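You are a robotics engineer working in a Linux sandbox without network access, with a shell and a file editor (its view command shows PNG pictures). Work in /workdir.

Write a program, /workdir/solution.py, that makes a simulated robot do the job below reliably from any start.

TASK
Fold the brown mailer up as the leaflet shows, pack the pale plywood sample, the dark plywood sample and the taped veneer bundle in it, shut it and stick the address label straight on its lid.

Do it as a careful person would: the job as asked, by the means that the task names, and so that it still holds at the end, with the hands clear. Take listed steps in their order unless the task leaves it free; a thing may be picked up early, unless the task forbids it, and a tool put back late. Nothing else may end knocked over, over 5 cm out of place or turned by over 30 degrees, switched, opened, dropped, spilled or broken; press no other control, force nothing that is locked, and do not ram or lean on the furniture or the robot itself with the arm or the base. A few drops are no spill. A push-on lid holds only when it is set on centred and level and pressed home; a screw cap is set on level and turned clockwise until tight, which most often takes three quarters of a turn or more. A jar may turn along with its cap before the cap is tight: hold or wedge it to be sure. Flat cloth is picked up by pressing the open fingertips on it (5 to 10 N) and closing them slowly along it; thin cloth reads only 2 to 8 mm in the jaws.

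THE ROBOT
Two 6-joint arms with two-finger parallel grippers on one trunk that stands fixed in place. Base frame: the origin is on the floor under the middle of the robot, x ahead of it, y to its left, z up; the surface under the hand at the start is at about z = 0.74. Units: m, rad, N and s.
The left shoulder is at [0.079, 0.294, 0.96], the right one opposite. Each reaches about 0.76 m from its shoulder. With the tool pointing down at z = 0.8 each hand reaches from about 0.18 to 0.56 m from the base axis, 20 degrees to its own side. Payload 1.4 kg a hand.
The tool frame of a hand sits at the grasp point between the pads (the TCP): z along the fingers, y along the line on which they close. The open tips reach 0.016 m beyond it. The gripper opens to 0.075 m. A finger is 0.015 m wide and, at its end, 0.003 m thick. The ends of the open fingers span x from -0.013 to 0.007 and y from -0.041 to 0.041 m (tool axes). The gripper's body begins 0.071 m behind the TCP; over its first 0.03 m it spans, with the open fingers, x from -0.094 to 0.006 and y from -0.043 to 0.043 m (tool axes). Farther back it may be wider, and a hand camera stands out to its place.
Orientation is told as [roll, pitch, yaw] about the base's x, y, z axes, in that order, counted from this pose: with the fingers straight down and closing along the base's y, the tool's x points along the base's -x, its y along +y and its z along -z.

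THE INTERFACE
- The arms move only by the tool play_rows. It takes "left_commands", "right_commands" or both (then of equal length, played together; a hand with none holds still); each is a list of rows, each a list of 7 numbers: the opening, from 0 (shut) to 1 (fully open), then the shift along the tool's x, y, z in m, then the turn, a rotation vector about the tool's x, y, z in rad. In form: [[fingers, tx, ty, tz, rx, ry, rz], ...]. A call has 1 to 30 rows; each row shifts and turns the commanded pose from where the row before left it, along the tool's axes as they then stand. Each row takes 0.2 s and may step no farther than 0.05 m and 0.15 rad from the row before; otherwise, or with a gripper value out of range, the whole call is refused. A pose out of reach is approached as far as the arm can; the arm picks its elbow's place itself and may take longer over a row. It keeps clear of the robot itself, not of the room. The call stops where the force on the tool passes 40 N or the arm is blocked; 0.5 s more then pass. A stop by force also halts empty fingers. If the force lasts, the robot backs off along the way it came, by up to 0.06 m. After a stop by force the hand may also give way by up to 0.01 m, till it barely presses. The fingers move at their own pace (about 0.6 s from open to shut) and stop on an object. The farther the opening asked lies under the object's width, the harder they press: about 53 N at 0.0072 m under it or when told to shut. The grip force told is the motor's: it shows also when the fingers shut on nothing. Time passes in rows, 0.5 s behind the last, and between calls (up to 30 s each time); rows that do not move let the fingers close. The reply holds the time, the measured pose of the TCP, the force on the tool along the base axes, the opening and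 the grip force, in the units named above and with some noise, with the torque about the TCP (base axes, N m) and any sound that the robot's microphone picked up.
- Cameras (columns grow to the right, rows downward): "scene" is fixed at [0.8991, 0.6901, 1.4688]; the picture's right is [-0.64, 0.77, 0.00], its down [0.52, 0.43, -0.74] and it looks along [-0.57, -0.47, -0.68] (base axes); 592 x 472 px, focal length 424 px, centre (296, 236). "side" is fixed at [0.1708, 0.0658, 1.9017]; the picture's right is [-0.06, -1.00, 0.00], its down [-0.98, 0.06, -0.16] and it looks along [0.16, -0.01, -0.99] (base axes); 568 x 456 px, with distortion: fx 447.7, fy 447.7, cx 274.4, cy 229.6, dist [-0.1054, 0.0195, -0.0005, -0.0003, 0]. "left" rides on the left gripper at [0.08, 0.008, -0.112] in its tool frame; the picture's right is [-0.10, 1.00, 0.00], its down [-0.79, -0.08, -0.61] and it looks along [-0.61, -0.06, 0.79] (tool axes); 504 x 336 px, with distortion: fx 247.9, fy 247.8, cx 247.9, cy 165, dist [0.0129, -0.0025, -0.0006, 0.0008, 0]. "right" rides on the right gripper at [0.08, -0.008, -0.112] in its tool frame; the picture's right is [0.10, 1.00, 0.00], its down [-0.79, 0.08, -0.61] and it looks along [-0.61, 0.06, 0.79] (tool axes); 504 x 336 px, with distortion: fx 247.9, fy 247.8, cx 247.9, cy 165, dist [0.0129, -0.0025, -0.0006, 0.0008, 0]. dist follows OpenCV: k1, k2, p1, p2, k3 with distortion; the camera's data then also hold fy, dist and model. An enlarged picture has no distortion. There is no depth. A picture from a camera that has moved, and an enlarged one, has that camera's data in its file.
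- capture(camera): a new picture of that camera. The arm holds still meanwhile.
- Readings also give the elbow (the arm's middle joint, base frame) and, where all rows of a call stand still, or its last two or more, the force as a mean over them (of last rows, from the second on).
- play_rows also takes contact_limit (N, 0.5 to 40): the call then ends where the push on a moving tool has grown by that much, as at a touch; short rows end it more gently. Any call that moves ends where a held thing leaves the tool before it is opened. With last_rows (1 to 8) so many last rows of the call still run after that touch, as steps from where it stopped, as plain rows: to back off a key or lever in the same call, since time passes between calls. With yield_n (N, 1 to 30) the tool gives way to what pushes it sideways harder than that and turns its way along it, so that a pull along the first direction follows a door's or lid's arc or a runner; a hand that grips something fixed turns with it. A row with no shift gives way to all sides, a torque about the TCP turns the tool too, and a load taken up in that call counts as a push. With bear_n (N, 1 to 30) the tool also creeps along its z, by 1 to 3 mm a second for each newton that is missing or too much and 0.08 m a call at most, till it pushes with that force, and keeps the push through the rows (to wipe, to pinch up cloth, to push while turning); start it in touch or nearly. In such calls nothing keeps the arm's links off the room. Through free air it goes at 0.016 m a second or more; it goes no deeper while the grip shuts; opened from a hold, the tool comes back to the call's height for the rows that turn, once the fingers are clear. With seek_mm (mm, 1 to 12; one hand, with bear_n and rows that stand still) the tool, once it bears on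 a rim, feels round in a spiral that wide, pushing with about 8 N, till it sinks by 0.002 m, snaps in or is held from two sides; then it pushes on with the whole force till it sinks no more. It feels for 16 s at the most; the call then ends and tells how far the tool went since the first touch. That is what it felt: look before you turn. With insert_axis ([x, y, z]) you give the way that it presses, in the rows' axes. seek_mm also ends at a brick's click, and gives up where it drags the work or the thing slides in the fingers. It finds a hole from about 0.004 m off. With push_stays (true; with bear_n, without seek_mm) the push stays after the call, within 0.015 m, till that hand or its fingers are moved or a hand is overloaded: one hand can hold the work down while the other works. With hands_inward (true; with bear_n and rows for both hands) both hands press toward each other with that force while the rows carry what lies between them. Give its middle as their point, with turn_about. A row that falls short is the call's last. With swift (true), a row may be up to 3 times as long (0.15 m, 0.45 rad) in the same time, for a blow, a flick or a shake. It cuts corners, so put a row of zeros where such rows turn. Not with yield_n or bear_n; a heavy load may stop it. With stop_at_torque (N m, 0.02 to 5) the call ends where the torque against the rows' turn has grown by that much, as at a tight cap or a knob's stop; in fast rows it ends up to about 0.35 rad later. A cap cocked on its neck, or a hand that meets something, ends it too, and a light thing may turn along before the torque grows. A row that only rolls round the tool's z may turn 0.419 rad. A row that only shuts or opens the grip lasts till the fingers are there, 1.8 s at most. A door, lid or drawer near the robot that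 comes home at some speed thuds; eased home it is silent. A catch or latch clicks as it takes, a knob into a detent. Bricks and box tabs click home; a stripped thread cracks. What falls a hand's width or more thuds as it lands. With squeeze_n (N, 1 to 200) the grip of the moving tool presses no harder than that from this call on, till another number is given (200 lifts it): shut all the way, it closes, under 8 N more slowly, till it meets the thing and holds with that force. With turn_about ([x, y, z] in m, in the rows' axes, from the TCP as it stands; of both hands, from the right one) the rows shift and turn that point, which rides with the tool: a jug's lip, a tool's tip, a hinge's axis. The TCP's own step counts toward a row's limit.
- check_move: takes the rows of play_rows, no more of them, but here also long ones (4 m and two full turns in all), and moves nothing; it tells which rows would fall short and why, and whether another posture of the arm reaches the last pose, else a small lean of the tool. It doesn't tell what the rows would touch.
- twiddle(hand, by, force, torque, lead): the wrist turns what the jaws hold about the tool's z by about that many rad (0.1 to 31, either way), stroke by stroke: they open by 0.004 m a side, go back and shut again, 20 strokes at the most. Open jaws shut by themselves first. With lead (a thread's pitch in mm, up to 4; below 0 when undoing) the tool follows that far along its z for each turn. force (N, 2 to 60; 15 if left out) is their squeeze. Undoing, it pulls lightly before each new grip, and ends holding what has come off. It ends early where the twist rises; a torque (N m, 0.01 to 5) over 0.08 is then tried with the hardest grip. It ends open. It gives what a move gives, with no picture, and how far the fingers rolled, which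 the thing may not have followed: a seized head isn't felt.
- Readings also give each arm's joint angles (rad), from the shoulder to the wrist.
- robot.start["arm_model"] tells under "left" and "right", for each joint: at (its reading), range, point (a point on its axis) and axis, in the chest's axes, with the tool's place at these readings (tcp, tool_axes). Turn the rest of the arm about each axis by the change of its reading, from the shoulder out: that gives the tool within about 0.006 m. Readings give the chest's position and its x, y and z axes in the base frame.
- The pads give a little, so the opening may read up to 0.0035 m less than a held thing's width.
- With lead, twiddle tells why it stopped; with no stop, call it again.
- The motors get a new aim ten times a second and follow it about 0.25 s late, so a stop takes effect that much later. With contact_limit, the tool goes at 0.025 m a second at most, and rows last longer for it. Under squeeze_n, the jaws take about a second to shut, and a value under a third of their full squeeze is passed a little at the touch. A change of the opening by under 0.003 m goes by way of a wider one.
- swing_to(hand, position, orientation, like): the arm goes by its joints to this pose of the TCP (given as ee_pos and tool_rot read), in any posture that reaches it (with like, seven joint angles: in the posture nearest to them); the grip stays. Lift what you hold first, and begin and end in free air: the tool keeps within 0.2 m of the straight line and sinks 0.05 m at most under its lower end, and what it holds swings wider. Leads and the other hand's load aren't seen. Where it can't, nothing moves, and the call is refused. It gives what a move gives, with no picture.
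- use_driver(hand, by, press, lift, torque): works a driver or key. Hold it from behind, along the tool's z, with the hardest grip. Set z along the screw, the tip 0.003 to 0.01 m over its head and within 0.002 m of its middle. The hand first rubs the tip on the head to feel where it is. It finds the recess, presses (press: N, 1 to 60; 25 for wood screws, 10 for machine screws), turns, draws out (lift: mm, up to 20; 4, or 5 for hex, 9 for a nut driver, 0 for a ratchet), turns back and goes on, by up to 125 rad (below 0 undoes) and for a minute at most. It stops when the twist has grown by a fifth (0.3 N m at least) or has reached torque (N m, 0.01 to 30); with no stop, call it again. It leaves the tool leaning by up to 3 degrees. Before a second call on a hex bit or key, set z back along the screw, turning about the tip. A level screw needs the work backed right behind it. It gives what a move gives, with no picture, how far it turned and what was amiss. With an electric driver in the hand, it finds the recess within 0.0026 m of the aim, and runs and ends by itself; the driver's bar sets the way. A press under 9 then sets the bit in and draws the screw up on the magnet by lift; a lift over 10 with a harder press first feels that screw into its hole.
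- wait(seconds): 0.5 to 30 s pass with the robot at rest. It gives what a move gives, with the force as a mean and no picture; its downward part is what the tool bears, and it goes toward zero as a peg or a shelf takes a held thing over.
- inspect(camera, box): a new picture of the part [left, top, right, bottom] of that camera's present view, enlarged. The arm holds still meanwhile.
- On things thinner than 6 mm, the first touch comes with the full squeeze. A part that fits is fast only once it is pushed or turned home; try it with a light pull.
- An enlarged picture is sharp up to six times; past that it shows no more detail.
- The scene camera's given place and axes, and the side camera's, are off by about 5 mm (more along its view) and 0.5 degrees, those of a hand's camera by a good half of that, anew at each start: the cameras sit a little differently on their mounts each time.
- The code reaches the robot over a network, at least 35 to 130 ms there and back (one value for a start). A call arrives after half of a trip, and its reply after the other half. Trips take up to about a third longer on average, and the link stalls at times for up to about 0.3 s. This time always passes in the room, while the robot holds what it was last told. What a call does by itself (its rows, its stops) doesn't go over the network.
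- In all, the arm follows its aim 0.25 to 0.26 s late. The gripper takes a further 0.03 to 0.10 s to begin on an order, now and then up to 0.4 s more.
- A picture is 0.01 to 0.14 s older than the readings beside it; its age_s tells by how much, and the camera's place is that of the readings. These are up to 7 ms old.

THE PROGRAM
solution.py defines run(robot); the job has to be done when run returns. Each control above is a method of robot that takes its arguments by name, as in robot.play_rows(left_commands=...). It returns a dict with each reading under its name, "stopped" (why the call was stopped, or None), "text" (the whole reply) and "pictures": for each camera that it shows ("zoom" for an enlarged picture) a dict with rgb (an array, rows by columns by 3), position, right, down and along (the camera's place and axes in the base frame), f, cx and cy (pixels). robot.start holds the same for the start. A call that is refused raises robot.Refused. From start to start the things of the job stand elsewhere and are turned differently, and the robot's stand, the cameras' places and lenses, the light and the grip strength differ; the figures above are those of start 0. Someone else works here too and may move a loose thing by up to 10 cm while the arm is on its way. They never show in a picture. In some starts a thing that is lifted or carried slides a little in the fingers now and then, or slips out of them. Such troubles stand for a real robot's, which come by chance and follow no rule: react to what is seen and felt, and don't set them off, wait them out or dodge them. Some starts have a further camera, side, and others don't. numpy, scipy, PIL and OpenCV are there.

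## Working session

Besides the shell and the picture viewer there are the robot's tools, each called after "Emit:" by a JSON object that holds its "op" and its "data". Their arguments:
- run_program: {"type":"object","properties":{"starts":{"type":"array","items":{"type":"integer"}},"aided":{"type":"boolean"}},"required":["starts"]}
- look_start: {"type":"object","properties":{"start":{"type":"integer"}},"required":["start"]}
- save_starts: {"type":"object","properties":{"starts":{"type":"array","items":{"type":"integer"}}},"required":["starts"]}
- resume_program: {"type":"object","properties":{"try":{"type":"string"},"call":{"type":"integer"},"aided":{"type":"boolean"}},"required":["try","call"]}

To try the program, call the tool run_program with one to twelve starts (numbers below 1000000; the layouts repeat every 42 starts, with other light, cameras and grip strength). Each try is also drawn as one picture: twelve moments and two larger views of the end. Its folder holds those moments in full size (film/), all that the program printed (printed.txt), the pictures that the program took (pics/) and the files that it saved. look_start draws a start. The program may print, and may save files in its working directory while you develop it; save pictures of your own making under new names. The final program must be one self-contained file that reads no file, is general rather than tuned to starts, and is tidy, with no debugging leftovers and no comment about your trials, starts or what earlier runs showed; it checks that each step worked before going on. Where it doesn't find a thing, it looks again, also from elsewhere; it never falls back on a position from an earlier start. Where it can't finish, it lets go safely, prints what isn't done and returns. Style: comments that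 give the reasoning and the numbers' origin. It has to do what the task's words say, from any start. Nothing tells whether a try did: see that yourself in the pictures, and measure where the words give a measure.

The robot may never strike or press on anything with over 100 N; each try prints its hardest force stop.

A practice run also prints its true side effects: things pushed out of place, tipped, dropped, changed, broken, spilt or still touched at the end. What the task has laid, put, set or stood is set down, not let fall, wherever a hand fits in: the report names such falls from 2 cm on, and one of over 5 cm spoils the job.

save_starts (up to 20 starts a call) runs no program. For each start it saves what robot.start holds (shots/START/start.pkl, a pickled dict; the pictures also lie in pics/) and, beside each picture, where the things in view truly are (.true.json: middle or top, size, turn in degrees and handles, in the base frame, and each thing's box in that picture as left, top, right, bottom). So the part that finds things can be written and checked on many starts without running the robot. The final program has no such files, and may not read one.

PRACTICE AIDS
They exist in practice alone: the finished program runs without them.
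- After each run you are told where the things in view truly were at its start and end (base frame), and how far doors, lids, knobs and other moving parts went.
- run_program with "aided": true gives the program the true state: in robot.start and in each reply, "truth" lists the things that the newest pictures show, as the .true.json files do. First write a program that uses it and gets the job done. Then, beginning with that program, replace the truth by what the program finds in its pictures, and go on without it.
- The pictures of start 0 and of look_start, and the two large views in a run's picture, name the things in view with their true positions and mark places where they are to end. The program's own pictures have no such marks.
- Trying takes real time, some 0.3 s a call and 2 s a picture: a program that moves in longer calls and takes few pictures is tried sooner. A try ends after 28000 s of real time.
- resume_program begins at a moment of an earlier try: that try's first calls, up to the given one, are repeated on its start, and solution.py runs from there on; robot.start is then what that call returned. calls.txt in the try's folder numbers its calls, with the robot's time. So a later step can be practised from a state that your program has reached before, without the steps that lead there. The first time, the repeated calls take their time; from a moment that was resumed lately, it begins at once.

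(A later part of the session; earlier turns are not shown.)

```bash
cd /workdir; sed -n 216,400p src/ops.py; cat src/end.py
```

```text
    return f.stages
def roll(b,n,dr=-12,squeeze=60):
    other='rl'[n=='r']; handle=by_front(87) if b.ang[other+'ow']>80 else by_ear(other+'be'); stages=roll_stages(b,n,handle,dr); plan=team(b,stages,handle); state=lambda tag:log(tag,b.clicks-clicks,[b.ang[n+k] for k in('ow','wt','iw')],b.ang['bw'],b.ang['fw'],a.opening)
    yield plan[0]
    cost,h,g,_,goals=plan; log('plan roll',n,round(cost,1),NAME[h],goals[-1].p,goals[-1].R[:,2],goals[-1].R[:,0],'hold',g.handle); clicks=b.clicks; a=b.arm[h]
    travel(b,h,goals[0],goals[0].g); hold(b,-h,g); b.go({h:goals[1]},v=15,squeeze_n=12); dF=0*Z; path=goals[2:-3]
    for i,e in enumerate(path,len(ROLL)-len(path)):
        for k in range(1+2*(i>1)):
            b.go({h:e.but(F=e.F+dF)},v=8,w=.07,tag=f'roll{i}'); free=[i<5,1,1]; need=b.need(h)*free; dF=dF*free+.6*need; dF*=min(1,6/(norm(dF)+1e-6))
            if norm(need)<1.5: break
        if i==3: state('DWELT')
    shut,up,over=goals[-3:]
    for k in range(4):
        b.go({h:shut.but(g=0)},rows=3,hold=6,squeeze_n=squeeze if k<2 else 60); b.show('shut'); state('SHUT')
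        if a.opening<13: break
        b.go({h:shut.but(g=a.opening+4)},hold=1); state('EASED')
    doubled=a.opening>7; b.go({h:shut.but(g=0)},hold=3,squeeze_n=10); state('LIGHT')
    b.go({h:[shut.by(0,y,-z,g=0,F=-9*Z) for y,z in((8,2),(-8,4),(0,6))]},v=4,tag='slide'); state('SLID')
    b.go({h:shut.but(p=b.at(h,shut.pt))}); b.grip(h,24,squeeze_n=200); state('OPEN'); b.go({h:up},v=20,tag='up'); b.truth()
    if doubled and b.clicks==clicks:
        b.exact(h,over); b.go({h:over.by(0,0,-13)},v=5); b.go({h:over.by(0,0,-14,F=-22*Z)},tag='press'); pause(b,3); state('PRESSED'); b.go({h:[over.by(0,0,-13),over.by(0,0,15)]})
    unhold(b,-h,fast=b.clicks>clicks); state('ROLLED')
def carry(b,P):
    """one hand takes the front wall from above and slides the mailer along the poses P"""
    Rw,t=fold(b.ang)['fw']; up=-Rw[:,1]; touch={'fw':60}
    goals=[G(Rw@[u,-103,1.5]+t,rot(Rw[:,2],beta)@frame(-up,cam*Rw[:,0]),26) for u in(30,-30) for beta in range(-50,51,10) for cam in(1,-1)]; best=(np.inf,)
    for h in NAME:
        p=A([g.p for g in goals]); R=A([g.R for g in goals]); c=np.abs(R[:,:,2]@X); qs,_,cs=zip(*[rate(moved(b,pose),h,p,R,26,b.ang,touch) for pose in some(P)])
        c=c+np.max([*cs,*(rate(moved(b,pose),h,p-50*R[:,:,2],R,26,b.ang,touch)[2] for pose in P[[0,-1]])],0)+np.where(np.abs(np.diff(qs,axis=0)).max((0,2))>1.5,np.inf,0)
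        if c.min()<best[0]: best=c.min(),h,goals[c.argmin()]
    yield best[0]
    c,h,g=best; log('plan carry',round(c,1),h,g.p,g.R[:,2],P[0],P[-1]); above=g.by(*-50*g.R[:,2]); travel(b,h,above,g.g); b.go({h:g},v=12); b.grip(h,0,hold=3,squeeze_n=30); b.show('held')
    b.go({h:[b.into(g.but(g=0),p) for p in P]},v=15,w=.07,tag='carry',tries=0); b.set(*P[-1]); b.grip(h,g.g,squeeze_n=200); b.go({h:above},v=20,tag='up')
def cheapest(b,h,ways,like,touch):
    """ways[k][i] is the goal of way k at moment i; gives the cost of each way"""
    cost=A(like,float)
    for goals,t in zip(zip(*ways),touch): cost=cost+rate(b,h,A([g.p+g.R@(TIP-g.pt) for g in goals]),A([g.R for g in goals]),goals[0].g,b.ang,t)[2]
    return cost
SAMPLES=('first','second','third')
GRIPS=[(G([u,0,4+5*abs(np.sin(rad(beta)))],rot(Y,beta)@frame(-Z,cam*X),72),(beta/30)**2+abs(u)/15) for beta in range(-54,55,9) for cam in(1,-1) for u in(0,-14,14,-28,28)]
def note(b,n,pose): b.things[n]=A(pose); b.blocks[n]=Block([*pose[:2],TABLE+9],pose[2],SAMPLE)
def takes(b,n):
    """for each hand the grips on sample n and their cost; the jaws may meet it askew, since it turns straight as they shut"""
    ways=[(i,b.into(g.but(R=rot(Z,skew)@g.R),b.things[n]),c+(skew/10)**2) for i,(g,c) in enumerate(GRIPS) for skew in(0,-14,14,-26,26)]; free={n:40,'table':15}
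    return {h:(ways,cheapest(b,h,[[g,g.by(0,0,50)] for _,g,_ in ways],[c for *_,c in ways],[free]*2)) for h in NAME}
def plan_transfer(b,n,places):
    best=(np.inf,); free={n:40,'table':15}
    for h,(ways,first) in takes(b,n).items():
        for k in sorted(first.reshape(len(GRIPS),-1).argmin(1)+np.arange(0,len(ways),len(ways)//len(GRIPS)),key=first.item):
            if first[k]>=best[0]: break
            i,take,_=ways[k]; puts=[b.into(GRIPS[i][0],(*pose[:2],pose[2]+turn)).by(0,0,z,g=56) for pose,z,_ in places for turn in(0,180)]
            c=first[k]+cheapest(b,h,[[g,g.by(0,0,35),g.by(0,0,100-g.p[2])] for g in puts],[c for *_,c in places for _ in'ab'],[{**free,'base':15}]*3)
            if c.min()<best[0]: best=c.min(),h,take,puts[c.argmin()],places[c.argmin()//2]
    return best
def seek(b,n,views):
    """looks for sample n in these views and notes where it is; gives how far that is from where it was, or None"""
    others=[p for k,p in b.things.items() if k not in(n,'label',*b.packed)]
    found=[p for p,_ in find_samples(views,footprint(b,4)) if all(norm((p-e)[:2])>40 for e in others)]
    for p in sorted(found,key=lambda p:norm((p-b.things[n])[:2])):
        p,share=fit_sample(views,p); d=p-b.things[n]; log('seek',n,p,round(share,2))
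        if share>.35: p[2]-=180*round(d[2]/180); note(b,n,p); return norm([*d[:2],.6*((d[2]+90)%180-90)])
def search(b,n):
    """looks for a sample that isn't where it was: round that place, then all over the table"""
    park(b)
    for spots in([b.things[n][:2]],[(x,y) for y in(430,200,-200,-430) for x in(330,540)]):
        if seek(b,n,[snap(b,c) for c in b.fixed]+list(gazes(b,spots,380))) is not None: return
    raise Short('a sample is nowhere to be seen')
def rake(b,n):
    """a sample that lies too far to be gripped is drawn in by its end with the shut fingers"""
    pose=b.things[n]; ways=[]; like=[]
    for h in NAME:
        toward=unit([60-pose[0],-300*h-pose[1],0]); M=rot(Z,pose[2]); end=max((M@[u,v,0] for u in(-36,36) for v in(-24,24)),key=lambda e:-e@toward); at=b.M.T@([*pose[:2],TABLE+8]+end-b.c); d=b.M.T@toward
        az=deg(np.arctan2(-d[1],-d[0])); tries=[G(at-24*d,aim(t,az+a,r),0) for t in(10,20,30,38,46) for a in(0,-30,30) for r in(0,180,90,-90)]
        for g in tries: ways.append((cheapest(b,h,[[g.by(0,0,45),g,g.by(*85*d)]],[0],[{n:30,'table':15},{n:30,'table':15},{n:999,'table':15}])[0]+3*(1+g.R[2,2]),h,g,d))
    cost,h,g,d=min(ways,key=lambda e:e[0]); log('plan rake',cost)
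    if cost==np.inf: raise Short('a sample lies out of reach')
    travel(b,h,g.by(0,0,45),0); b.go({h:[g,g.by(*85*d)]},v=10,tag='rake'); b.go({h:g.by(*78*d+50*Z)})
def transfer(b,n,places):
    """takes sample n across its width and sets it down at the best of these places (pose, height above the table, cost)"""
    for attempt in range(10):
        plan=plan_transfer(b,n,places)
        if len(plan)==1:
            if min(c.min() for _,c in takes(b,n).values())<np.inf: raise Short('no hand can carry a sample to its place')
            rake(b,n); search(b,n); continue
        cost,h,take,put,(pose,z,_)=plan; a=b.arm[h]; before=b.things[n]; log('transfer',n,round(cost,1),NAME[h],before,take.R[:,2],put.p); park(b,-h); travel(b,h,take.by(0,0,50),72)
        shift=seek(b,n,[snap(b,NAME[h])])
        if shift is None: search(b,n)
        if shift is None or shift>6: continue
        take=take.by(*b.M.T@[*(b.things[n]-before)[:2],0]); b.go({h:take},v=15,tag='at'); b.grip(h,40,hold=3,squeeze_n=30); b.show('held')
        try:
            if not 43<a.opening<52: raise Short('the sample is not between the jaws')
            b.go({h:take.by(0,0,85,g=40)},v=25,tries=0); del b.blocks[n]; travel(b,h,put.by(0,0,95-z),load=58); b.go({h:put.by(0,0,25,g=40)},v=25,tries=0)
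            if a.opening<43: raise Short('the sample slipped out')
        except Short as e:
            log('RETRY',e); note(b,n,[*(b.c+b.M@b.at(h))[:2],before[2]]); g=b.goal(h); b.go({h:[g.but(g=72),g.by(0,0,max(0,90-g.p[2]),g=72)]},squeeze_n=200); search(b,n); continue
        b.go({h:put.but(g=40,F=-2*Z)},v=6,tag='down'); b.grip(h,58,squeeze_n=200); b.go({h:put.by(0,0,95-z,g=58)},v=25,tag='up')
        note(b,n,pose); return b.M.T@([*pose[:2],TABLE+z]-b.c)
    raise Short('a sample could not be picked up')
def outline_of(ang): return np.vstack([EDGE_AT[EDGE_PANEL==i][::3]@R.T+t for i,(R,t) in enumerate(list(fold(ang).values()))])
def routes(b):
    """ways to slide the mailer to poses that leave it room, the likelier ones first (Dijkstra on a lattice of poses); the first way is to stay"""
    step=A([20,20,6]); now=A([*b.c[:2],b.yaw]); lo=np.minimum(np.ceil(([320,-180,-140]-now)/step),0); hi=np.maximum(np.floor(([500,290,-40]-now)/step),0); yield now[None]
    P=now+step*np.stack(np.meshgrid(*map(np.arange,lo,hi+1),indexing='ij'),-1); E=outline_of(b.ang); cells=GRID+(TABLE+10)*Z
    def gap_to(names):
        gaps=np.min([b.blocks[n].away(cells) for n in names]+[999+0*cells[...,0]],0); gaps=gaps-CELL*cv2.distanceTransform((gaps==0).astype(np.uint8),cv2.DIST_L2,5)
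        return np.stack([lookup(gaps,P[:,:,k,None,:]*[1,1,0]+E@rot(Z,P[0,0,k,2]).T).min(-1) for k in range(P.shape[2])],-1)
    gap=gap_to(set(b.blocks)-set(SAMPLES)); loose=sum(gap_to([n])<30 for n in SAMPLES if n in b.blocks); toll=1+loose+(np.maximum(30-gap,0)/6)**2
    index=np.arange(gap.size).reshape(gap.shape); graph=[]
    for d in A(list(np.ndindex(3,3,3)))[14:]-1:
        i,j=(index[tuple(slice(max(0,e),n+min(0,e)) for e,n in zip(s*d,gap.shape))].ravel() for s in(1,-1)); graph.append((norm(d)*(toll.flat[i]+toll.flat[j])/2,i,j))
    w,i,j=map(np.concatenate,zip(*graph)); start=index[tuple((-lo).astype(int))]; far,back=dijkstra(coo_matrix((w,(i,j)),shape=(gap.size,)*2),False,start,True)
    P=P.reshape(-1,3); gap=(gap+0*loose).ravel(); home=((P[:,0]-430)/30)**2+(P[:,1]/150)**2+((np.abs(P[:,2]+90)-16)/11)**2
    cost=home+far/15+.4*np.ravel(loose)+(np.maximum(70-gap,0)/25)**2+np.where(gap<14,np.inf,0); cost[np.abs((P-now)/step).max(1)<1.5]=np.inf
    for _ in range(70):
        way=[cost.argmin()]
        if cost[way[0]]>40: return
        cost[np.abs((P-P[way[0]])/step/[1,2,1]).max(1)<1.4]=np.inf
        while way[-1]!=start: way.append(back[way[-1]])
        W=P[way[::-1]]; W[1:-1]=(W[:-2]+W[1:-1]+W[2:])/3; yield W
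def slide(b,way):
    """moves the mailer along this way, as far as one grip can take it"""
    for end in sorted({max(2,round(len(way)*u)) for u in(1,.8,.6,.45,.3,.15)},reverse=True):
        step=(carry if b.ang['fw']>55 else haul)(b,way[:end])
        if next(step)<12: return next(step,None)
    raise Short('no hand can slide the mailer')
def gaze(b,h,p,far,slant=25):
    """points the hand's camera at the place p (base frame) from this far, as steeply as the arm can; p comes to lie clear of the fingers in the picture"""
    Rm,pm=mount(h); R=b.M.T@POSES; ray=R@Rm@unit([0,-.1,1]); tips=b.M.T@(p-b.c)-far*ray+R@(TIP-pm); steep=deg(np.arccos(-ray[:,2])); k=np.flatnonzero(steep<50)
    q,B,c=rate(b,h,tips[k],R[k],75,b.ang); ok=c<np.inf
    if not ok.any(): raise Short('no view')
    c[ok]+=crowd(apart(B[ok],b.balls(-h)))+cramp(room(b,B[ok],b.ang)/2); c+=(steep[k]/slant)**2+(norm(q-b.arm[h].q,axis=1)/2.5)**2; i=k[c.argmin()]; travel(b,h,G(tips[i],R[i],75),75)
def gazes(b,spots,far):
    """pictures of these places on the table, each by the hand on that side"""
    for x,y in spots:
        h=LEFT if y>0 else RIGHT
        try: gaze(b,h,A([x,y,TABLE]),far)
        except Short: continue
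        yield snap(b,NAME[h])
def snap(b,cam,part=None):
    """a picture with the camera's place corrected and the arms masked; with part, an enlargement that holds these points"""
    if part is not None:
        v=View(b.cams[cam]); h=RIGHT if cam=='right' else LEFT; a=b.arm[h]; size=A(v.rgb.shape[1::-1])
        U=v.pixel(part,v.moved(b.fixed[cam]) if cam in b.fixed else true_camera(h,a.qm,a.play,a.cal)); lo=np.clip(U.min(0),0,size-60); hi=np.clip(U.max(0),lo+59,size-1)
        b.last={**b.last,**b.r.inspect(camera=cam,box=[int(e) for e in(*lo,*hi)])}; pic=b.last['pictures']['zoom']
    else: b.last={**b.last,**b.r.capture(camera=cam)}; pic=b.last['pictures'][cam]
    b.truth(); v=View(pic); v.pic=pic
    for h,a in b.arm.items():
        a.read(b.last)
        if cam==NAME[h]: v.q=read_joints(v,h); v.play=a.play; v.R,v.p=true_camera(h,v.q,a.play,a.cal)
    if cam in b.fixed: v.R,v.p=v.moved(b.fixed[cam])
    mask_arms(v,{h:(a.qm+a.cal[:6],a.opening,a.cal[25:28]) for h,a in b.arm.items()}); return v
def clasp(n,way,ang,o=0,back=0,F=(0,0,0)):
    """the jaws across panel n: their tips at its point, pointing along d in its plane"""
    at,d,cam=way; R,t=fold(ang)[n]; z=R@d; u=cam*R[:,2]; return G(R@[*at,1.5]+t-back*z,np.c_[np.cross(u,z),u,z],o,F)
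def wing_pushes(b,n,goal=160):
    """the finger takes the wing low down, where it has little leverage on the lid's crease"""
    s=1 if n[0]=='r' else -1; r=b.ang[n]; out=[]; drawn=lambda u:{'l':b.ang['l']+(11 if u>0 else 7)*u,'bw':b.ang['bw']+max(0,u)*(91-b.ang['bw'])/2}
    for x,y in((137,180),):
        H=Hinge(b.ang,n,s*x,y); clear=lambda e:Stage(H.at(e[n],H.r+30,28)+25*Z,e)
        out.append(Push(b,n,lambda th:(s*x,y),r,goal,[clear(b.ang),Contact(n,s*x,y,b.ang,16)],lambda e:[clear(e)],along=lambda th:drawn(np.cos(rad(th))*min(1,(th-r)/20))))
    return out
def tuck_ways():
    return [(((s*x,y),[-s*np.sin(rad(lean)),-np.cos(rad(lean)),0],cam),(lean/90)**2) for lean,x,y in((0,0,260),(10,20,260),(20,25,261),(30,30,262),(40,36,263),(50,42,264),(60,48,266)) for s in(1,-1) for cam in(1,-1)]
def twist_stages(b,n,ways,path):
    ways,like=zip(*ways); angs=[b.ang]
    for k in path:
        a,e=angs[-1],bent(angs[-1],**k); m=int(max(abs(e[j]-a[j]) for j in k)/25)+1
        angs+=[{j:a[j]+(e[j]-a[j])*i/m for j in a} for i in range(1,m+1)]
    stage=lambda ang,*k:Posed([clasp(n,w,ang,*k) for w in ways],ang,{n:90},A(like)/6)
    return [stage(b.ang,28,62),stage(b.ang,28)]+[stage(a,3) for a in angs[1:]]+[stage(angs[-1],18),stage(angs[-1],18,62)]
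def plan_twist(b,n,ways,path,near=None):
    stages=twist_stages(b,n,ways,path)
    if near: return team(b,stages,near)
    best=(np.inf,)
    for h in NAME:
        options=choices(b,h,stages); cost,goals=chain(options) if options else(np.inf,0)
        if cost<best[0]: best=cost,h,None,stages,goals
    return best
def twist(b,n,ways,paths,near=None,press=0,dwell=14):
    """grips panel n and turns it about its creases; the first of the paths that the arm can follow is taken"""
    for path in paths:
        plan=plan_twist(b,n,ways,path,near)
        if len(plan)>1: break
    yield plan[0]
    cost,h,g,stages,goals=plan; log('plan twist',n,round(cost,1),NAME[h],path,goals[1].p,goals[1].R[:,2],goals[1].R[:,0],g and g.p); travel(b,h,goals[0],28)
    if g: hold(b,-h,g)
    b.go({h:goals[1]},v=12,tag='at'); b.grip(h,0,hold=3,squeeze_n=45); b.show('held')
    for i in range(2,len(goals)-2):
        before,now,after=(s.ang for s in stages[i-1:i+2]); b.go({h:goals[i].but(g=0,F=-press*fold(now)['l'][0][:,1])},v=10,w=.08,tag='twist')
        if any(before[k]<now[k]>after[k] for k in now): pause(b,dwell); b.show('top')
    b.go({h:goals[-3].but(g=0)}); b.go({h:goals[-2]},hold=2,squeeze_n=200,tag='open'); b.go({h:goals[-1]},v=15,tag='off')
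    if g: unhold(b,-h)
def near_middle(P): return norm(P[:,:2],axis=1)/50
def close_stages(b,x=0,rB=83):
    """the open jaws straddle the lid's front edge, one tip on the lid and one on the tuck flap"""
    ways=[(x,lean,cam,more) for x in(0,35,-35) for lean in(0,15,-15,30,-30,40,-40) for cam in(1,-1) for more in(0,8)]; like=A([(lean/30)**2+abs(x)/50+more/16 for x,lean,_,more in ways]); stages=[]
    touch={'l':70,'tf':70}
    def add(th,phi,r,t,back=0,wider=0,press=0):
        ang=bent(b.ang,l=th,tf=phi,fw=90,bw=np.interp(th-b.ang['l'],[0,25],[b.ang['bw'],89])); T=fold(ang); goals=[]; nl=T['l'][0][:,2]; nt=T['tf'][0][:,2]
        for x,lean,cam,more in ways:
            R=rot(X,t+more)@rot(Y,lean)@frame(-Z,cam*X); u=R[:,1]*np.sign(R[1,1]); clear=abs(np.sin(rad(lean)))*5
            if press: p=on(ang,'l',x,124.3+r,-clear); o=wider; F=press*nl
            else:
                B=on(ang,'tf',x,244.2+r,-clear); o=(on(ang,'l',0,200,-clear)-B)@nl/(u@nl); p=B+o*u; rA=(p-on(ang,'l',x,124.3))@T['l'][0][:,1]
                F=nt*.68*moment('tf',phi,b.ang['tf'])/r if wider else A([0,.5,-3.5]); o=min(75,o+wider); p=B+o*u
            goals.append(G(p-back*R[:,2],R,o,F*(not back),TIP+(R.T@u)*o/2))
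        stages.append(Posed(goals,ang,touch,like/10))
    th,phi=b.ang['l'],b.ang['tf']; lean=lambda l:max(0,l-27,th-8); add(th,phi,45,lean(0),40,20); add(th,phi,45,lean(0),8,20)
    for l,f,r,wider in((3,65,45,16),(6,85,45,12),(10,102,44,6),(16,112,43,0),(30,114,42,0),(42,114,41,0),(52,114,40,0),(60,114,40,0),(67,114,38,0),(72,112,34,0)):
        if f>phi: l=max(l,th+l/3); add(l,f,r,lean(l),0,wider)
    for l,r,t in((73,rB+2,40),(75,rB,27),(77,rB-3,15),(82,rB-5,15),(89,rB-5,15)): add(l,90,r,t,0,75,4)
    add(90,90,rB-5,5,45,75,1)
    return stages
def solo_plan(b,stages):
    best=(np.inf,)
    for h in NAME:
        options=choices(b,h,stages); cost,goals=chain(options) if options else(np.inf,0)
        if cost<best[0]: best=cost,h,None,stages,goals
    return best
def close(b):
    plan=solo_plan(b,close_stages(b)); yield plan[0]
    cost,h,_,stages,goals=plan; log('plan close',round(cost,1),NAME[h],goals[4].p,goals[4].R[:,2],[round(g.g) for g in goals]); travel(b,h,goals[0],goals[0].g); b.go({h:goals[1]},v=12,tag='at'); dF=0*Z
    for i,e in enumerate(goals[2:-1]):
        for k in range(3):
            b.go({h:e.but(F=e.F+dF)},v=7,w=.07,tag=f'close{i}'); need=b.need(h); dF=dF+.6*need; dF*=min(1,5/norm(dF))
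            if norm(need)<1: break
        if i>7 and i%2: b.zoom('scene',(0,0,80),320); b.show('  now',[h])
    b.go({h:e.but(p=b.at(h,e.pt),F=-12*Z)},tag='press'); pause(b,15); b.show('pressed'); b.go({h:e.but(p=b.at(h,e.pt),F=0*Z)}); b.go({h:goals[-1]},v=10,tag='off')
def close_to_feeder(blocks):
    """the obstacles for a hand that takes the label: not the label, and the feeder without its margin"""
    f=copy.copy(blocks['feeder']); f.half=A([60,59,38],np.float32); return {n:f if n=='feeder' else k for n,k in blocks.items() if n!='label'}
def plan_label(b,x,y,z):
    """the right hand takes the label by its free end, nearly level; the left one will pin its far end to the lid"""
    ways=[]; like=[]; touch={'l':20}; b=copy.copy(b); b.blocks=close_to_feeder(b.blocks)
    for tilt in(45,55,65,75,85):
        for az in(0,-20,20):
            for roll in(90,-90):
                g=G([0,-32,0],rot(Z,az)@aim(tilt,90,roll),28); take=b.into(g,b.things['label']).by(0,0,LABEL_Z-TABLE); put=b.into(g,b.world(x,y,0)).by(0,0,z+3,g=0); back=-take.R[:,2]*[1,1,0]
                ways.append([take.by(*35*back),take,take.by(*30*back+50*Z,g=0),put.by(0,18,70),put.by(0,-45,40),put]); like.append(((tilt-65)/15)**2+(az/25)**2)
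    c=cheapest(b,RIGHT,ways,like,[{'feeder':20}]*3+[touch]*3); p=np.tile([x,y+22,z+1.5],(len(LEAN),1)); _,B,pins=rate(b,LEFT,p,LEAN,40,b.ang,touch); pins+=3*np.abs(LEAN[:,1,1])+4*(1+LEAN[:,2,2]); best=np.inf,
    for k in np.argsort(c)[:8]:
        if c[k]>=best[0]: break
        put=ways[k][-1]; total=c[k]+pins+crowd(apart(B,rate(b,RIGHT,put.p[None],put.R[None],0,b.ang,touch)[1][0]))
        if total.min()<best[0]: best=total.min(),ways[k],G(p[0],LEAN[total.argmin()],40)
    return best
def smooth(b,x,y,z):
    """the parted finger tips press the label on, from its middle toward its ends"""
    Rs=[R for R in LEAN if R[2,2]<-.8 and abs(R[0,1])>.9]; rows=(0,-18,-38,18,38); stage=lambda d,up:Posed([G([x,y+d,z+up],R,44) for R in Rs],b.ang,{'l':20},A([6*(1+R[2,2])+20*abs(R[2,1]) for R in Rs]))
    cost,h,*rest=*solo_plan(b,[stage(0,40),stage(-38,1),stage(38,1)]),None
    if not h: raise Short('no hand can press the label on')
    g=rest[2][0].by(0,0,-40); log('plan smooth',cost,NAME[h],g.R[:,2]); park(b,-h); travel(b,h,g.by(0,0,40),44)
    for d in rows: b.go({h:[g.by(0,d,10),g.by(0,d,1),g.by(0,d,0,F=-10*Z)]},v=10,hold=1,tag='dab'); b.go({h:[g.by(0,d,1),g.by(0,d,10)]})
    b.go({h:g.by(0,0,45)})
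def stick(b,x,y,z):
    h=RIGHT; plan=plan_label(b,x,y,z); b.blocks=close_to_feeder(b.blocks)
    if len(plan)==1: raise Short('no hand can bring the label to the lid')
    cost,(pre,take,up,_,away,put),pin=plan; log('plan label',round(cost,1),take.R[:,2],pin.R[:,2])
    def see(tag):
        b.zoom('scene',b.at(h),260); t=b.th['address label']; log('LAB',tag,b.at(h),b.M.T@(A(t['centre'])*1000-b.c),round(t['yaw']-b.yaw),t['tilt'],t['size'])
    travel(b,h,pre,28); b.go({h:take},v=10,tag='at'); b.grip(h,0,hold=4,squeeze_n=20); b.show('held'); see('held')
    b.go({h:take.by(*(up.p-take.p)*.3,g=0)},v=5,tag='peel'); b.go({h:up},v=8,tag='up'); see('up'); snap(b,'right')
    arc=[put.by(0,77-L*np.cos(rad(a)),L*np.sin(rad(a))) for a,L in((50,92),(42,78),(30,79),(20,79),(10,79),(0,79))]
    travel(b,h,arc[0],load=40); see('over'); snap(b,'right'); snap(b,'left')
    b.go({h:arc[1:]},v=6,tag='arc'); see('arc')
    hold(b,-h,pin,10); see('hold'); b.grip(h,10,hold=3); b.go({h:[put.by(0,-24,1,g=10),put.by(0,-40,4,g=10)]},v=3,tag='off'); see('out'); unhold(b,-h); park(b,-h); b.go({h:away.but(g=40)},tag='off')
    smooth(b,x,y,z); park(b); b.zoom('right',(x,y,z),250); see('end')
```

```bash
cd /workdir; cat src/vis.py src/see.py; cat tools/looks.py
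```

```text
# ---- pictures ----
CARD=3.
SLOTS=[[(sx*95.4,sy*20),(sx*99.8,sy*20),(sx*99.8,sy*45.5),(sx*95.4,sy*45.5)] for sx in(1,-1) for sy in(1,-1)]
def inside(poly,P):
    a=A(poly,float); b=np.roll(a,-1,0); d=b-a; y=P[:,1:2]
    return (((a[:,1]>y)!=(b[:,1]>y))&(P[:,0:1]<a[:,0]+(y-a[:,1])*d[:,0]/np.where(d[:,1]==0,1e-9,d[:,1]))).sum(1)%2==1
def on_card(P): return np.any([inside(p[3],P) for p in PANELS.values()],0)&~np.any([inside(s,P) for s in SLOTS],0)
def outline(step=5):
    """points along each panel's border: panel number, place, outward normal, and whether a crease runs there"""
    rows=[]
    for i,(n,(_,_,_,poly)) in enumerate(PANELS.items()):
        for ring in [poly]+(SLOTS if n=='base' else []):
            for a,b in zip(A(ring,float),np.roll(A(ring,float),-1,0)):
                L=norm(b-a)
                if L<3: continue
                k=max(1,int(L/step)); P=a+(b-a)*((np.arange(k)+.5)/k)[:,None]; o=A([b[1]-a[1],a[0]-b[0]])/L
                if inside(ring,P[:1]+.3*o)[0]==(ring is poly): o=-o
                rows.append(np.c_[np.full(k,i),P,np.tile(o,(k,1)),on_card(P+1.2*o)])
    r=np.vstack(rows); return r[:,0].astype(int),np.c_[r[:,1:3],0*r[:,0]],np.c_[r[:,3:5],0*r[:,0]],r[:,5]>0
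EDGE_PANEL,EDGE_AT,EDGE_OUT,EDGE_CREASE=outline()
GREEN=A([98,123,100.])
class View:
    def __init__(s,pic):
        rgb=pic['rgb'].astype(np.float32); s.p=A(pic['position'])*1000; s.R=frame(pic['along'],pic['right'])
        s.f=A([pic['f'],pic.get('fy',pic['f'])]); s.c=A([pic['cx'],pic['cy']]); s.k=pic.get('dist',np.zeros(5))
        c=rgb[::4,::4].reshape(-1,3); c=c[(c[:,1]>1.1*c[:,0])&(c[:,1]>1.05*c[:,2])&(c[:,1]>45)]
        s.rgb=rgb*(GREEN/np.median(c,0) if len(c)>150 else np.ones(3)).astype(np.float32); s.soft=cv2.GaussianBlur(s.rgb,(0,0),.7)
        s.spread=np.r_[[rad(.5)]*3,5,5,5]
    def pixel(s,P,pose=None):
        R,p=pose or (s.R,s.p); d=(P-p)@R; z=np.maximum(d[...,2],5); x,y=np.clip(d[...,0]/z,-1.6,1.6),np.clip(d[...,1]/z,-1.6,1.6); r=x*x+y*y; k=s.k; g=1+k[0]*r+k[1]*r*r
        return np.stack([x*g+2*k[2]*x*y+k[3]*(r+2*x*x),y*g+k[2]*(r+2*y*y)+2*k[3]*x*y],-1)*s.f+s.c
    def sample(s,U,im=None): return cv2.remap(s.soft if im is None else im,U[...,0].astype(np.float32),U[...,1].astype(np.float32),cv2.INTER_LINEAR,borderMode=cv2.BORDER_REPLICATE)
    def within(s,U,m=3): h,w=s.rgb.shape[:2]; return (U[...,0]>m)&(U[...,0]<w-1-m)&(U[...,1]>m)&(U[...,1]<h-1-m)
    def shows(s,P,U): return s.within(U)&((P-s.p)@s.R[:,2]>.55*norm(P-s.p,axis=-1))&(s.sample(U[None] if U.ndim==2 else U,s.open).reshape(U.shape[:-1])>0)
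    def moved(s,x): return expm(x[:3])@s.R,s.p+x[3:]
    def across(s,U,n,L):
        """colours on lines across edge points U, in half pixels: offsets, the fall of red there, and the colours 3 px before and behind"""
        o=np.arange(-L-3,L+3.1,.5); W=U[:,None]+o[:,None]*n[:,None]; C=s.sample(W)
        return o[6:-6],C[:,4:-8]-C[:,8:-4],C[:,:-12],C[:,12:],s.within(W[:,6:-6])
def warmth(c): return (c[...,0]-c[...,1])/(c.sum(-1)+30)
def yellowness(c): return (c[...,0]-c[...,2])/(c.sum(-1)+30)
def is_card(c): return (warmth(c)>.01)&(yellowness(c)>.065)&(c[...,0]>70)
def is_table(c): return (warmth(c)<-.04)&(c[...,1]>1.08*c[...,2])
def normals(v,P,T,out,pose):
    U=v.pixel(P,pose); t=v.pixel(P+T,pose)-U; n=t[:,::-1]*[1,-1]/np.maximum(norm(t,axis=1),1e-6)[:,None]
    return U,n*np.sign(((v.pixel(P+out,pose)-U)*n).sum(1))[:,None]
def peaks(o,g,ok,L,least):
    """where on each line the step g is strongest, nearer ones preferred, and which lines have a step at all"""
    sc=np.where(ok,g,0)*np.exp(-.5*(o/L)**2); j=np.clip(sc.argmax(1),1,len(o)-2); i=np.arange(len(j)); a,b,c=g[i,j-1],g[i,j],g[i,j+1]
    return o[j]+.5*np.clip(.5*(a-c)/np.minimum(a-2*b+c,-1e-6),-1,1),sc[i,j]>least
def settle(res,x,prior,scale,rounds=4):
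    """robust least squares; prior is the information on x about 0. Gives x, the residuals and the information that they add"""
    step=1e-3/np.sqrt(np.diag(prior)); r=res(x); J=np.stack([(res(x+e*h)-r)/h for e,h in zip(np.eye(len(x)),step)],1); dx=0*x
    for _ in range(rounds):
        w=.25/(1+((r+J@dx)/scale)**2)**1.5/scale**2; H=J.T@(J*w[:,None]); dx=-np.linalg.solve(H+prior,J.T@(w*r)+prior@x)
    return x+dx,r+J@dx,H
def placed(pose): return rot(Z,pose[2]),A([pose[0],pose[1],TABLE])
def flat_edges(v,P,O,pose,L):
    U,n=normals(v,P,np.cross(Z,O),O,pose); o,fall,a,b,ok=v.across(U,n,L)
    d,good=peaks(o,fall[...,0]/(a[...,0]+20),ok&is_card(a)&(is_table(b)|(is_card(b)&(L<5))),L,.06)
    return good,(U+d[:,None]*n)[good],n[good]
def sight(v,pose,prior,L=32):
    """where the camera must be to see the flat blank as it does: the change of its pose, the information on that, and the edge points that fit"""
    M,c=placed(pose); P=(EDGE_AT[~EDGE_CREASE]+CARD*Z)@M.T+c; O=EDGE_OUT[~EDGE_CREASE]@M.T; x=np.zeros(6)
    for l in[l for l in(32,32,24,16,10,6,4,3,3) if l<=L]:
        good,E,n=flat_edges(v,P,O,v.moved(x),l)
        x,r,H=settle(lambda x:((v.pixel(P[good],v.moved(x))-E)*n).sum(1),x,prior,max(.5,l/4))
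    return x,H,int((abs(r)<.7).sum())
def find_flat(views):
    """pose of the flat blank: its shape is slid and turned over the pictures laid on the table, then fitted to the edges"""
    px=5; g=np.stack(np.meshgrid(np.arange(-100,1000,px),np.arange(-650,650,px),[TABLE],indexing='ij'),-1)[:,:,0]; votes=0
    for v in views: U=v.pixel(g); c=v.sample(U); votes=votes+(is_card(c)*1.-is_table(c))*(v.within(U)&((g-v.p)@v.R[:,2]>50))
    t=np.stack(np.meshgrid(*[np.arange(-350,351,px)]*2,indexing='ij'),-1); shape=on_card(t.reshape(-1,2)*1.).reshape(t.shape[:2]).astype(np.float32)
    shape=2*shape-cv2.dilate(shape,np.ones((13,13))); mid=len(t)//2; best=[]
    for yaw in range(0,360,3):
        m=cv2.matchTemplate(np.clip(votes,-1,1).astype(np.float32),cv2.warpAffine(shape,cv2.getRotationMatrix2D((mid,mid),yaw,1),shape.shape),cv2.TM_CCORR)
        i,j=np.unravel_index(m.argmax(),m.shape); best.append((m.max()/np.abs(shape).sum(),*g[i+mid,j+mid,:2],(yaw+270)%360-270))
    score,*pose=max(best); pose=A(pose,float); x=np.zeros(3+6*len(views)); prior=np.diag(1/np.concatenate([[20,20,5]]+[v.spread for v in views])**2)
    def points(x): M,c=placed(pose+x[:3]); return (EDGE_AT[~EDGE_CREASE]+CARD*Z)@M.T+c,EDGE_OUT[~EDGE_CREASE]@M.T
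    for L in(24,16,10,6,4,3):
        found=[flat_edges(v,*points(x),v.moved(d),L) for v,d in zip(views,x[3:].reshape(-1,6))]
        def res(x): P=points(x)[0]; return np.concatenate([((v.pixel(P[k],v.moved(d))-E)*n).sum(1) for v,d,(k,E,n) in zip(views,x[3:].reshape(-1,6),found)])
        x,r,_=settle(res,x,prior,max(.5,L/4))
    return pose+x[:3],score,int((abs(r)<.7).sum())
def finger_outline():
    """points, directions and outward sides of the open fingers' outline as the hand's camera sees it (tool frame)"""
    rows=[]
    for s in(1,-1):
        face=[(x,37.5*s,z) for x,z in((5.5,14.1),(-2.7,14.5),(-6.7,11.5),(-15.2,2),(-26,-14.2),(-36,-29.6))]
        back=[(7.5,(37.5+t)*s,z) for t,z in((1.6,14.6),(3.7,5.6),(5.3,-4.4),(7.2,-14.4),(13.6,-29.4),(19.9,-44.4))]
        for line,out in((face,(0,-s,0)),(back,(0,s,0)),([(6.9,39.4*s,13.8),(6.9,38.2*s,13.8)],(1,0,1))):
            rows+=[np.r_[a+(b-a)*u,unit(b-a),out] for a,b in zip(A(line),A(line)[1:]) for u in(.125,.375,.625,.875)]
    return np.split(A(rows),3,1)
FINGER_AT,FINGER_DIR,FINGER_OUT=finger_outline()
def seat(v,h):
    """how the camera sits on its mount, from the open fingers' outline, and the information on that"""
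    Rm,pm=mount(h); pose=lambda x:(expm(x[:3])@Rm,pm+x[3:]); x=np.zeros(6)
    for L in(16,10,6,3,3):
        U,n=normals(v,FINGER_AT,FINGER_DIR,FINGER_OUT,pose(x)); o,fall,a,b,_=v.across(U,n,L)
        d,good=peaks(o,-fall.mean(-1),(is_card(b)|is_table(b))&(b.max(-1)>1.4*a.max(-1)),L,7); E=(U+d[:,None]*n)[good]
        x,r,H=settle(lambda x:((v.pixel(FINGER_AT[good],pose(x))-E)*n[good]).sum(1),x,np.diag(1/SPREAD[28:]**2),max(.7,L/4))
    return x,H,int((abs(r)<.7).sum())
def read_joints(v,h): Rm,pm=mount(h); R=v.R@Rm.T; return ik(h,v.p-R@pm,R)[0]
def camera_slopes(h,q,play,cal):
    """the camera's true pose, and how it turns and shifts with each hidden error"""
    R,p=true_camera(h,q,play,cal); step=[true_camera(h,q,play,cal+e*1e-3) for e in np.diag(SPREAD)]
    return R,p,np.stack([np.r_[logm(a@R.T),b-p]/1e-3 for a,b in step],1)
def learn(arm,v,pose):
    """one picture of the flat blank improves the arm's hidden errors (a Kalman step, in units of their spread); False if it doesn't fit"""
    v.R,v.p,J=camera_slopes(arm.h,v.q,v.play,arm.cal); noise=np.diag(np.r_[[.001]*3,[.3]*3]**2); C=J@arm.doubt@J.T+noise
    x,H,n=sight(v,pose,np.linalg.inv(C)); odd=x@np.linalg.solve(C,x); log('  learn',n,round(odd),deg(x[:3]),x[3:])
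    if n<60 or odd>40: return False
    R,p=v.moved(x); W=np.linalg.inv(np.eye(6)+H@noise)@H; x=np.linalg.solve(H+1e-9*np.linalg.inv(C),(H+np.linalg.inv(C))@x); info=np.linalg.inv(arm.doubt)+J.T@W@J; g=J.T@W@x
    m,Hm,k=seat(v,arm.h)
    if k>50: D=np.diag(SPREAD)[28:]; info=info+D.T@Hm@D/4; g=g+D.T@Hm@(m-arm.cal[28:])/4
    arm.doubt=np.linalg.inv(info); arm.cal=arm.cal+SPREAD*(arm.doubt@g); v.R,v.p=R,p
    return True
AWAY=A([-.2,.2,1.3,1.5,1.57,0]); WATCH=ik(RIGHT,A([275.,-262,1020])-aim(30,60)@TIP,aim(30,60))[0]
LOOKS=A([[-.1,.35,1.84,1.1,1.04,-.32],[.07,-.38,2.24,.76,1.08,-.61],[.34,-.22,2.79,-.41,1.3,-1.46],[1.01,.29,2.25,-.19,2,-1.45],[.68,.45,1.86,.32,1.86,-1.55],
         [.74,.98,.82,1.1,1.25,-1.14],[1.03,.49,1.62,1.25,2.02,-.27],[.96,.95,.82,1.37,1.92,1.13],[.28,.27,2.29,-.13,1.18,1.81]])
# ---- the things on the table ----
CELL=5; GRID=np.stack(np.meshgrid(np.arange(100,1000,CELL),np.arange(-750,751,CELL),[0.],indexing='ij'),-1)[:,:,0]
LIMBS=np.split(np.arange(len(RADIUS)+2),np.cumsum([len(FINGER),len(FINGER),12,3,3,len(MOTOR),len(FOREARM)]))
def mask_arms(v,postures):
    """marks the pixels that the arms may cover, limb by limb"""
    v.open=np.ones(v.rgb.shape[:2],np.uint8); ring=A([[np.cos(a),np.sin(a)] for a in rad(np.arange(0,360,30))])@v.R[:,:2].T
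    for h,(q,opening,shift) in postures.items():
        B=np.r_[balls(h,q,opening),fk(h,q)[2][1:3]]+shift; far=norm(B-v.p,axis=1); r=np.r_[RADIUS,55,55]+np.minimum(.05*far,16)
        for limb in LIMBS:
            k=limb[((B[limb]-v.p)@v.R[:,2]>r[limb])&(far[limb]>60)]
            if len(k): cv2.fillConvexPoly(v.open,cv2.convexHull(v.pixel(B[k,None]+r[k,None,None]*ring).reshape(-1,2).astype(np.int32)),0)
def laid_out(views,z,*tests):
    """for each test of colour, the share of the views in which a cell at height z passes it; sharper views count more"""
    total=0; weight=1e-9
    for v in views:
        P=GRID+z*Z; U=v.pixel(P); c=v.sample(U); w=v.shows(P,U)*(v.p[2]-z)/norm(P-v.p,axis=-1)**2; total=total+A([t(c) for t in tests])*w; weight=weight+w
    return (total/weight).astype(np.float32)
def rectangle(half,centre=(0,0)):
    t=np.stack(np.meshgrid(*[np.arange(-120,121,CELL)]*2,indexing='ij'),-1); return (np.abs(t-centre)<=half).all(-1).astype(np.float32)
def match(layers,yaws):
    """the best score at each cell, and its yaw, of templates laid over their maps"""
    turned=lambda t,a:cv2.warpAffine(t,cv2.getRotationMatrix2D((len(t)//2,len(t)//2),float(a),1),t.shape)/np.abs(t).sum()
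    scores=A([sum(cv2.filter2D(m,-1,turned(t,a),borderType=cv2.BORDER_CONSTANT) for m,t in layers) for a in yaws]); return scores.max(0),A(yaws)[scores.argmax(0)]
def footprint(b,grow=0):
    """the cells that the mailer covers, seen from above"""
    m=np.zeros(GRID.shape[:2],np.uint8)
    for n,(R,t) in fold(b.ang).items():
        P=(A([[x,y,0] for x,y in PANELS[n][3]])@R.T+t)@b.M.T+b.c; cv2.fillPoly(m,[np.round((P-GRID[0,0])[:,1::-1]/CELL).astype(np.int32)],1)
    return cv2.distanceTransform(1-m,cv2.DIST_L2,5)*CELL<=grow
def is_wood(c): return (warmth(c)>-.005)&(yellowness(c)>.05)
def is_white(c): return (c.min(-1)>125)&(np.abs(yellowness(c))<.05)
def is_dark(c): return (c.max(-1)<125)&(warmth(c)>-.035)&(yellowness(c)<.03)
SAMPLE=A([50,24,9.]); LABEL=A([33,45,0.]); LABEL_Z=815.
def fit_block(views,pose,half,z,inner,outer,step,reach=(12,8,5,3,3)):
    """fits a block's outline to the pictures. Gives its pose and the share of its outline that was found"""
    corners=A([[x,y,u] for x in(-1,1) for y in(-1,1) for u in(-1,1)])*half; at=lambda x,P:P@rot(Z,pose[2]+x[2]).T+[pose[0]+x[0],pose[1]+x[1],z]; x=np.zeros(3); u=np.linspace(.12,.88,12)[:,None,None]
    for L in reach:
        found=[]; tried=1e-9
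        for v in views:
            a=corners[cv2.convexHull(v.pixel(at(x,corners)).astype(np.float32),returnPoints=False)[:,0]]; d=np.roll(a,-1,0)-a; k=norm(d,axis=1)>30; P=(a[k]+u*d[k]).reshape(-1,3); T=np.tile(d[k]/50,(len(u),1))
            U,n=normals(v,at(x,P),at(x,T)-at(x,0*T),at(x,P/50)-at(x,0*P),None); o,fall,c,e,ok=v.across(U,n,L); shown=v.shows(at(x,P),U)
            off,good=peaks(o,step(fall,c),ok&inner(c)&outer(e),L,.04); good&=shown; found.append((v,P[good],(U+off[:,None]*n)[good],n[good])); tried+=shown.sum()
        x,r,_=settle(lambda x:np.concatenate([((v.pixel(at(x,P))-E)*n).sum(1) for v,P,E,n in found]),x,np.diag(1/A([25,25,20.])**2),max(.7,L/4))
    return pose+x,(np.abs(r)<1.5).sum()/max(tried,24)
def greening(fall,c): return (fall[...,0]-fall[...,1]+.3*np.abs(fall[...,0]))/(c.mean(-1)+20)
def find_samples(views,mailer):
    """poses of the wooden blocks that lie free on the table, the surer ones first"""
    wood,table=laid_out(views,TABLE+9,is_wood,is_table); wood[mailer]=0; table[mailer]=.7; inside=rectangle((50,22)); ring=rectangle((72,47))-rectangle((57,32))
    score,yaw=match([(wood-table,inside),(table-wood,ring)],range(0,180,6)); score[mailer]=0; found=[]
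    while score.max()>1:
        i=np.unravel_index(score.argmax(),score.shape); found.append((A([*GRID[i][:2],yaw[i]]),score[i])); score[norm(GRID-GRID[i],axis=-1)<50]=0
    return found
def fit_sample(views,pose): return fit_block(views,pose,SAMPLE,TABLE+9,is_wood,is_table,greening)
def find_label(views):
    """the white label lies on the dark feeder, which reaches out behind it"""
    white,dark=laid_out(views,LABEL_Z,is_white,is_dark); score,yaw=match([(white-.5*dark,rectangle((30,42))),(dark-white,rectangle((55,52),(0,38))*(1-rectangle((38,50))))],range(-270,90,5))
    i=np.unravel_index(score.argmax(),score.shape); return A([*GRID[i][:2],yaw[i]]),score[i]
def fit_label(views,pose): return fit_block(views,pose,LABEL,LABEL_Z,lambda c:c.min(-1)>110,lambda c:~is_white(c),lambda fall,c:fall[...,2]/(c[...,2]+20),(8,5,3,3))
class Clutter:
    """whatever hides the table and is nothing known; it is taken to be as high as the leaflet's stand"""
    def __init__(s,views,known):
        bare=np.any([laid_out([v],TABLE,is_table)[0]>.5 for v in views],0); s.table=cv2.morphologyEx((bare|known).astype(np.uint8),cv2.MORPH_CLOSE,np.ones((3,3)))
        inner=cv2.morphologyEx(s.table,cv2.MORPH_OPEN,np.ones((9,9))); i,j=(np.flatnonzero(inner.sum(k)>25) for k in(1,0)); top=np.zeros_like(inner); top[i[0]:,j[0]+3:j[-1]-2]=1
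        solid=cv2.morphologyEx((1-s.table)*top,cv2.MORPH_OPEN,np.ones((7,7)))*(GRID[...,0]>430); s.gap=cv2.distanceTransform(1-solid.astype(np.uint8),cv2.DIST_L2,5)*CELL
    def away(s,P): return np.hypot(lookup(s.gap,P),np.maximum(P[...,2]-TABLE-280,0))
def lookup(m,P): return m[tuple(np.clip(((P[...,k]-GRID[0,0,k])/CELL+.5).astype(int),0,m.shape[k]-1) for k in(0,1))]
import pickle,glob,cv2,numpy as np
def looks(run):
    o=[]
    with open(glob.glob(f'/workdir/runs/{run}/looks.pkl')[0],'rb') as F:
        while True:
            try: o.append(pickle.load(F))
            except EOFError: return o
def image(p): return cv2.imdecode(p['rgb'],1)
```

```bash
cd /workdir; for d in runs/06[123]_start*; do echo $d; grep -E "click|^SHUT|^SLID|^ROLLED|^PRESSED|plan roll" $d/log.txt | sed -E 's/ +!! //; s/plan roll (.).*/| \1/; s/np.float64//g' | cut -c1-75 | awk '{ if ($1=="SHUT"||$1=="SLID"||$1=="ROLLED"||$1=="PRESSED") printf "%s:%s/o%.0f ", $1,$2,$NF; else printf "%s ", $0 }' | sed 's/sound: //g; s/heard: //g'; echo; done | cut -c1-700
```

```text
runs/061_start1

runs/061_start13

runs/061_start26

runs/061_start33

runs/061_start37

runs/061_start7

runs/062_start1
| r SHUT:0/o8 click, click SLID:1/o9 ROLLED:1/o24 | l SHUT:0/o8 SLID:0/o9 ROLLED:0/o24 | l SHUT:0/o8 SLID:0/o10 click, click PRESSED:1/o0 ROLLED:1/o0 
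runs/062_start26

runs/062_start33
| l SHUT:0/o8 click, click SLID:1/o9 ROLLED:1/o24 | r SHUT:0/o2 SLID:0/o3 ROLLED:0/o25 | r SHUT:0/o8 SLID:0/o9 click, click ROLLED:1/o24 
runs/062_start37
| r SHUT:0/o8 click, click SLID:1/o10 ROLLED:1/o24 | l SHUT:0/o8 click, click SLID:1/o9 ROLLED:1/o24 
runs/062_start40

runs/062_start7
| l SHUT:0/o8 click, click SLID:1/o9 ROLLED:1/o24 | r SHUT:0/o2 SLID:0/o3 ROLLED:0/o24 | r SHUT:0/o3 SLID:0/o3 ROLLED:0/o24 | r SHUT:0/o2 SLID:0/o3 ROLLED:0/o24 
runs/063_start13
| l SHUT:0/o8 click, click SLID:1/o9 ROLLED:1/o24 | r SHUT:0/o0 SLID:0/o0 ROLLED:0/o24 | r SHUT:0/o0 SLID:0/o0 ROLLED:0/o24 | r SHUT:0/o8 SLID:0/o8 PRESSED:0/o0 ROLLED:0/o0 
runs/063_start18
| l SHUT:0/o8 click, click SLID:1/o9 ROLLED:1/o24 | r SHUT:0/o0 SLID:0/o0 ROLLED:0/o24 | r SHUT:0/o0 SLID:0/o0 ROLLED:0/o24 | r SHUT:0/o0 SLID:0/o0 ROLLED:0/o24 
runs/063_start2
| l SHUT:0/o9 click, click SLID:1/o9 ROLLED:1/o24 | r SHUT:0/o8 SLID:0/o8 PRESSED:0/o0 ROLLED:0/o0 | r SHUT:0/o8 SLID:0/o8 PRESSED:0/o0 ROLLED:0/o0 | r SHUT:0/o8 SLID:0/o9 PRESSED:0/o0 ROLLED:0/o0 
runs/063_start3
| l SHUT:0/o8 click, click SLID:1/o10 ROLLED:1/o24 | r SHUT:0/o0 SLID:0/o0 ROLLED:0/o24 | r SHUT:0/o0 SLID:0/o0 ROLLED:0/o24 | r SHUT:0/o0 SLID:0/o0 ROLLED:0/o24 
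runs/063_start37
| r SHUT:0/o9 click, click SLID:1/o9 ROLLED:1/o24 | l SHUT:0/o8 click, click SLID:1/o9 ROLLED:1/o24 
runs/063_start40
| r SHUT:0/o0 SLID:0/o0 ROLLED:0/o24 | r SHUT:0/o44 SHUT:0/o43 SHUT:0/o42 SHUT:0/o43 SLID:0/o44 PRESSED:0/o34 ROLLED:0/o33 
runs/063_start5

runs/063_start9
| l SHUT:0/o8 click, click SLID:1/o9 ROLLED:1/o24 | r SHUT:0/o8 SLID:0/o9 click, click PRESSED:1/o0 ROLLED:1/o0 
```

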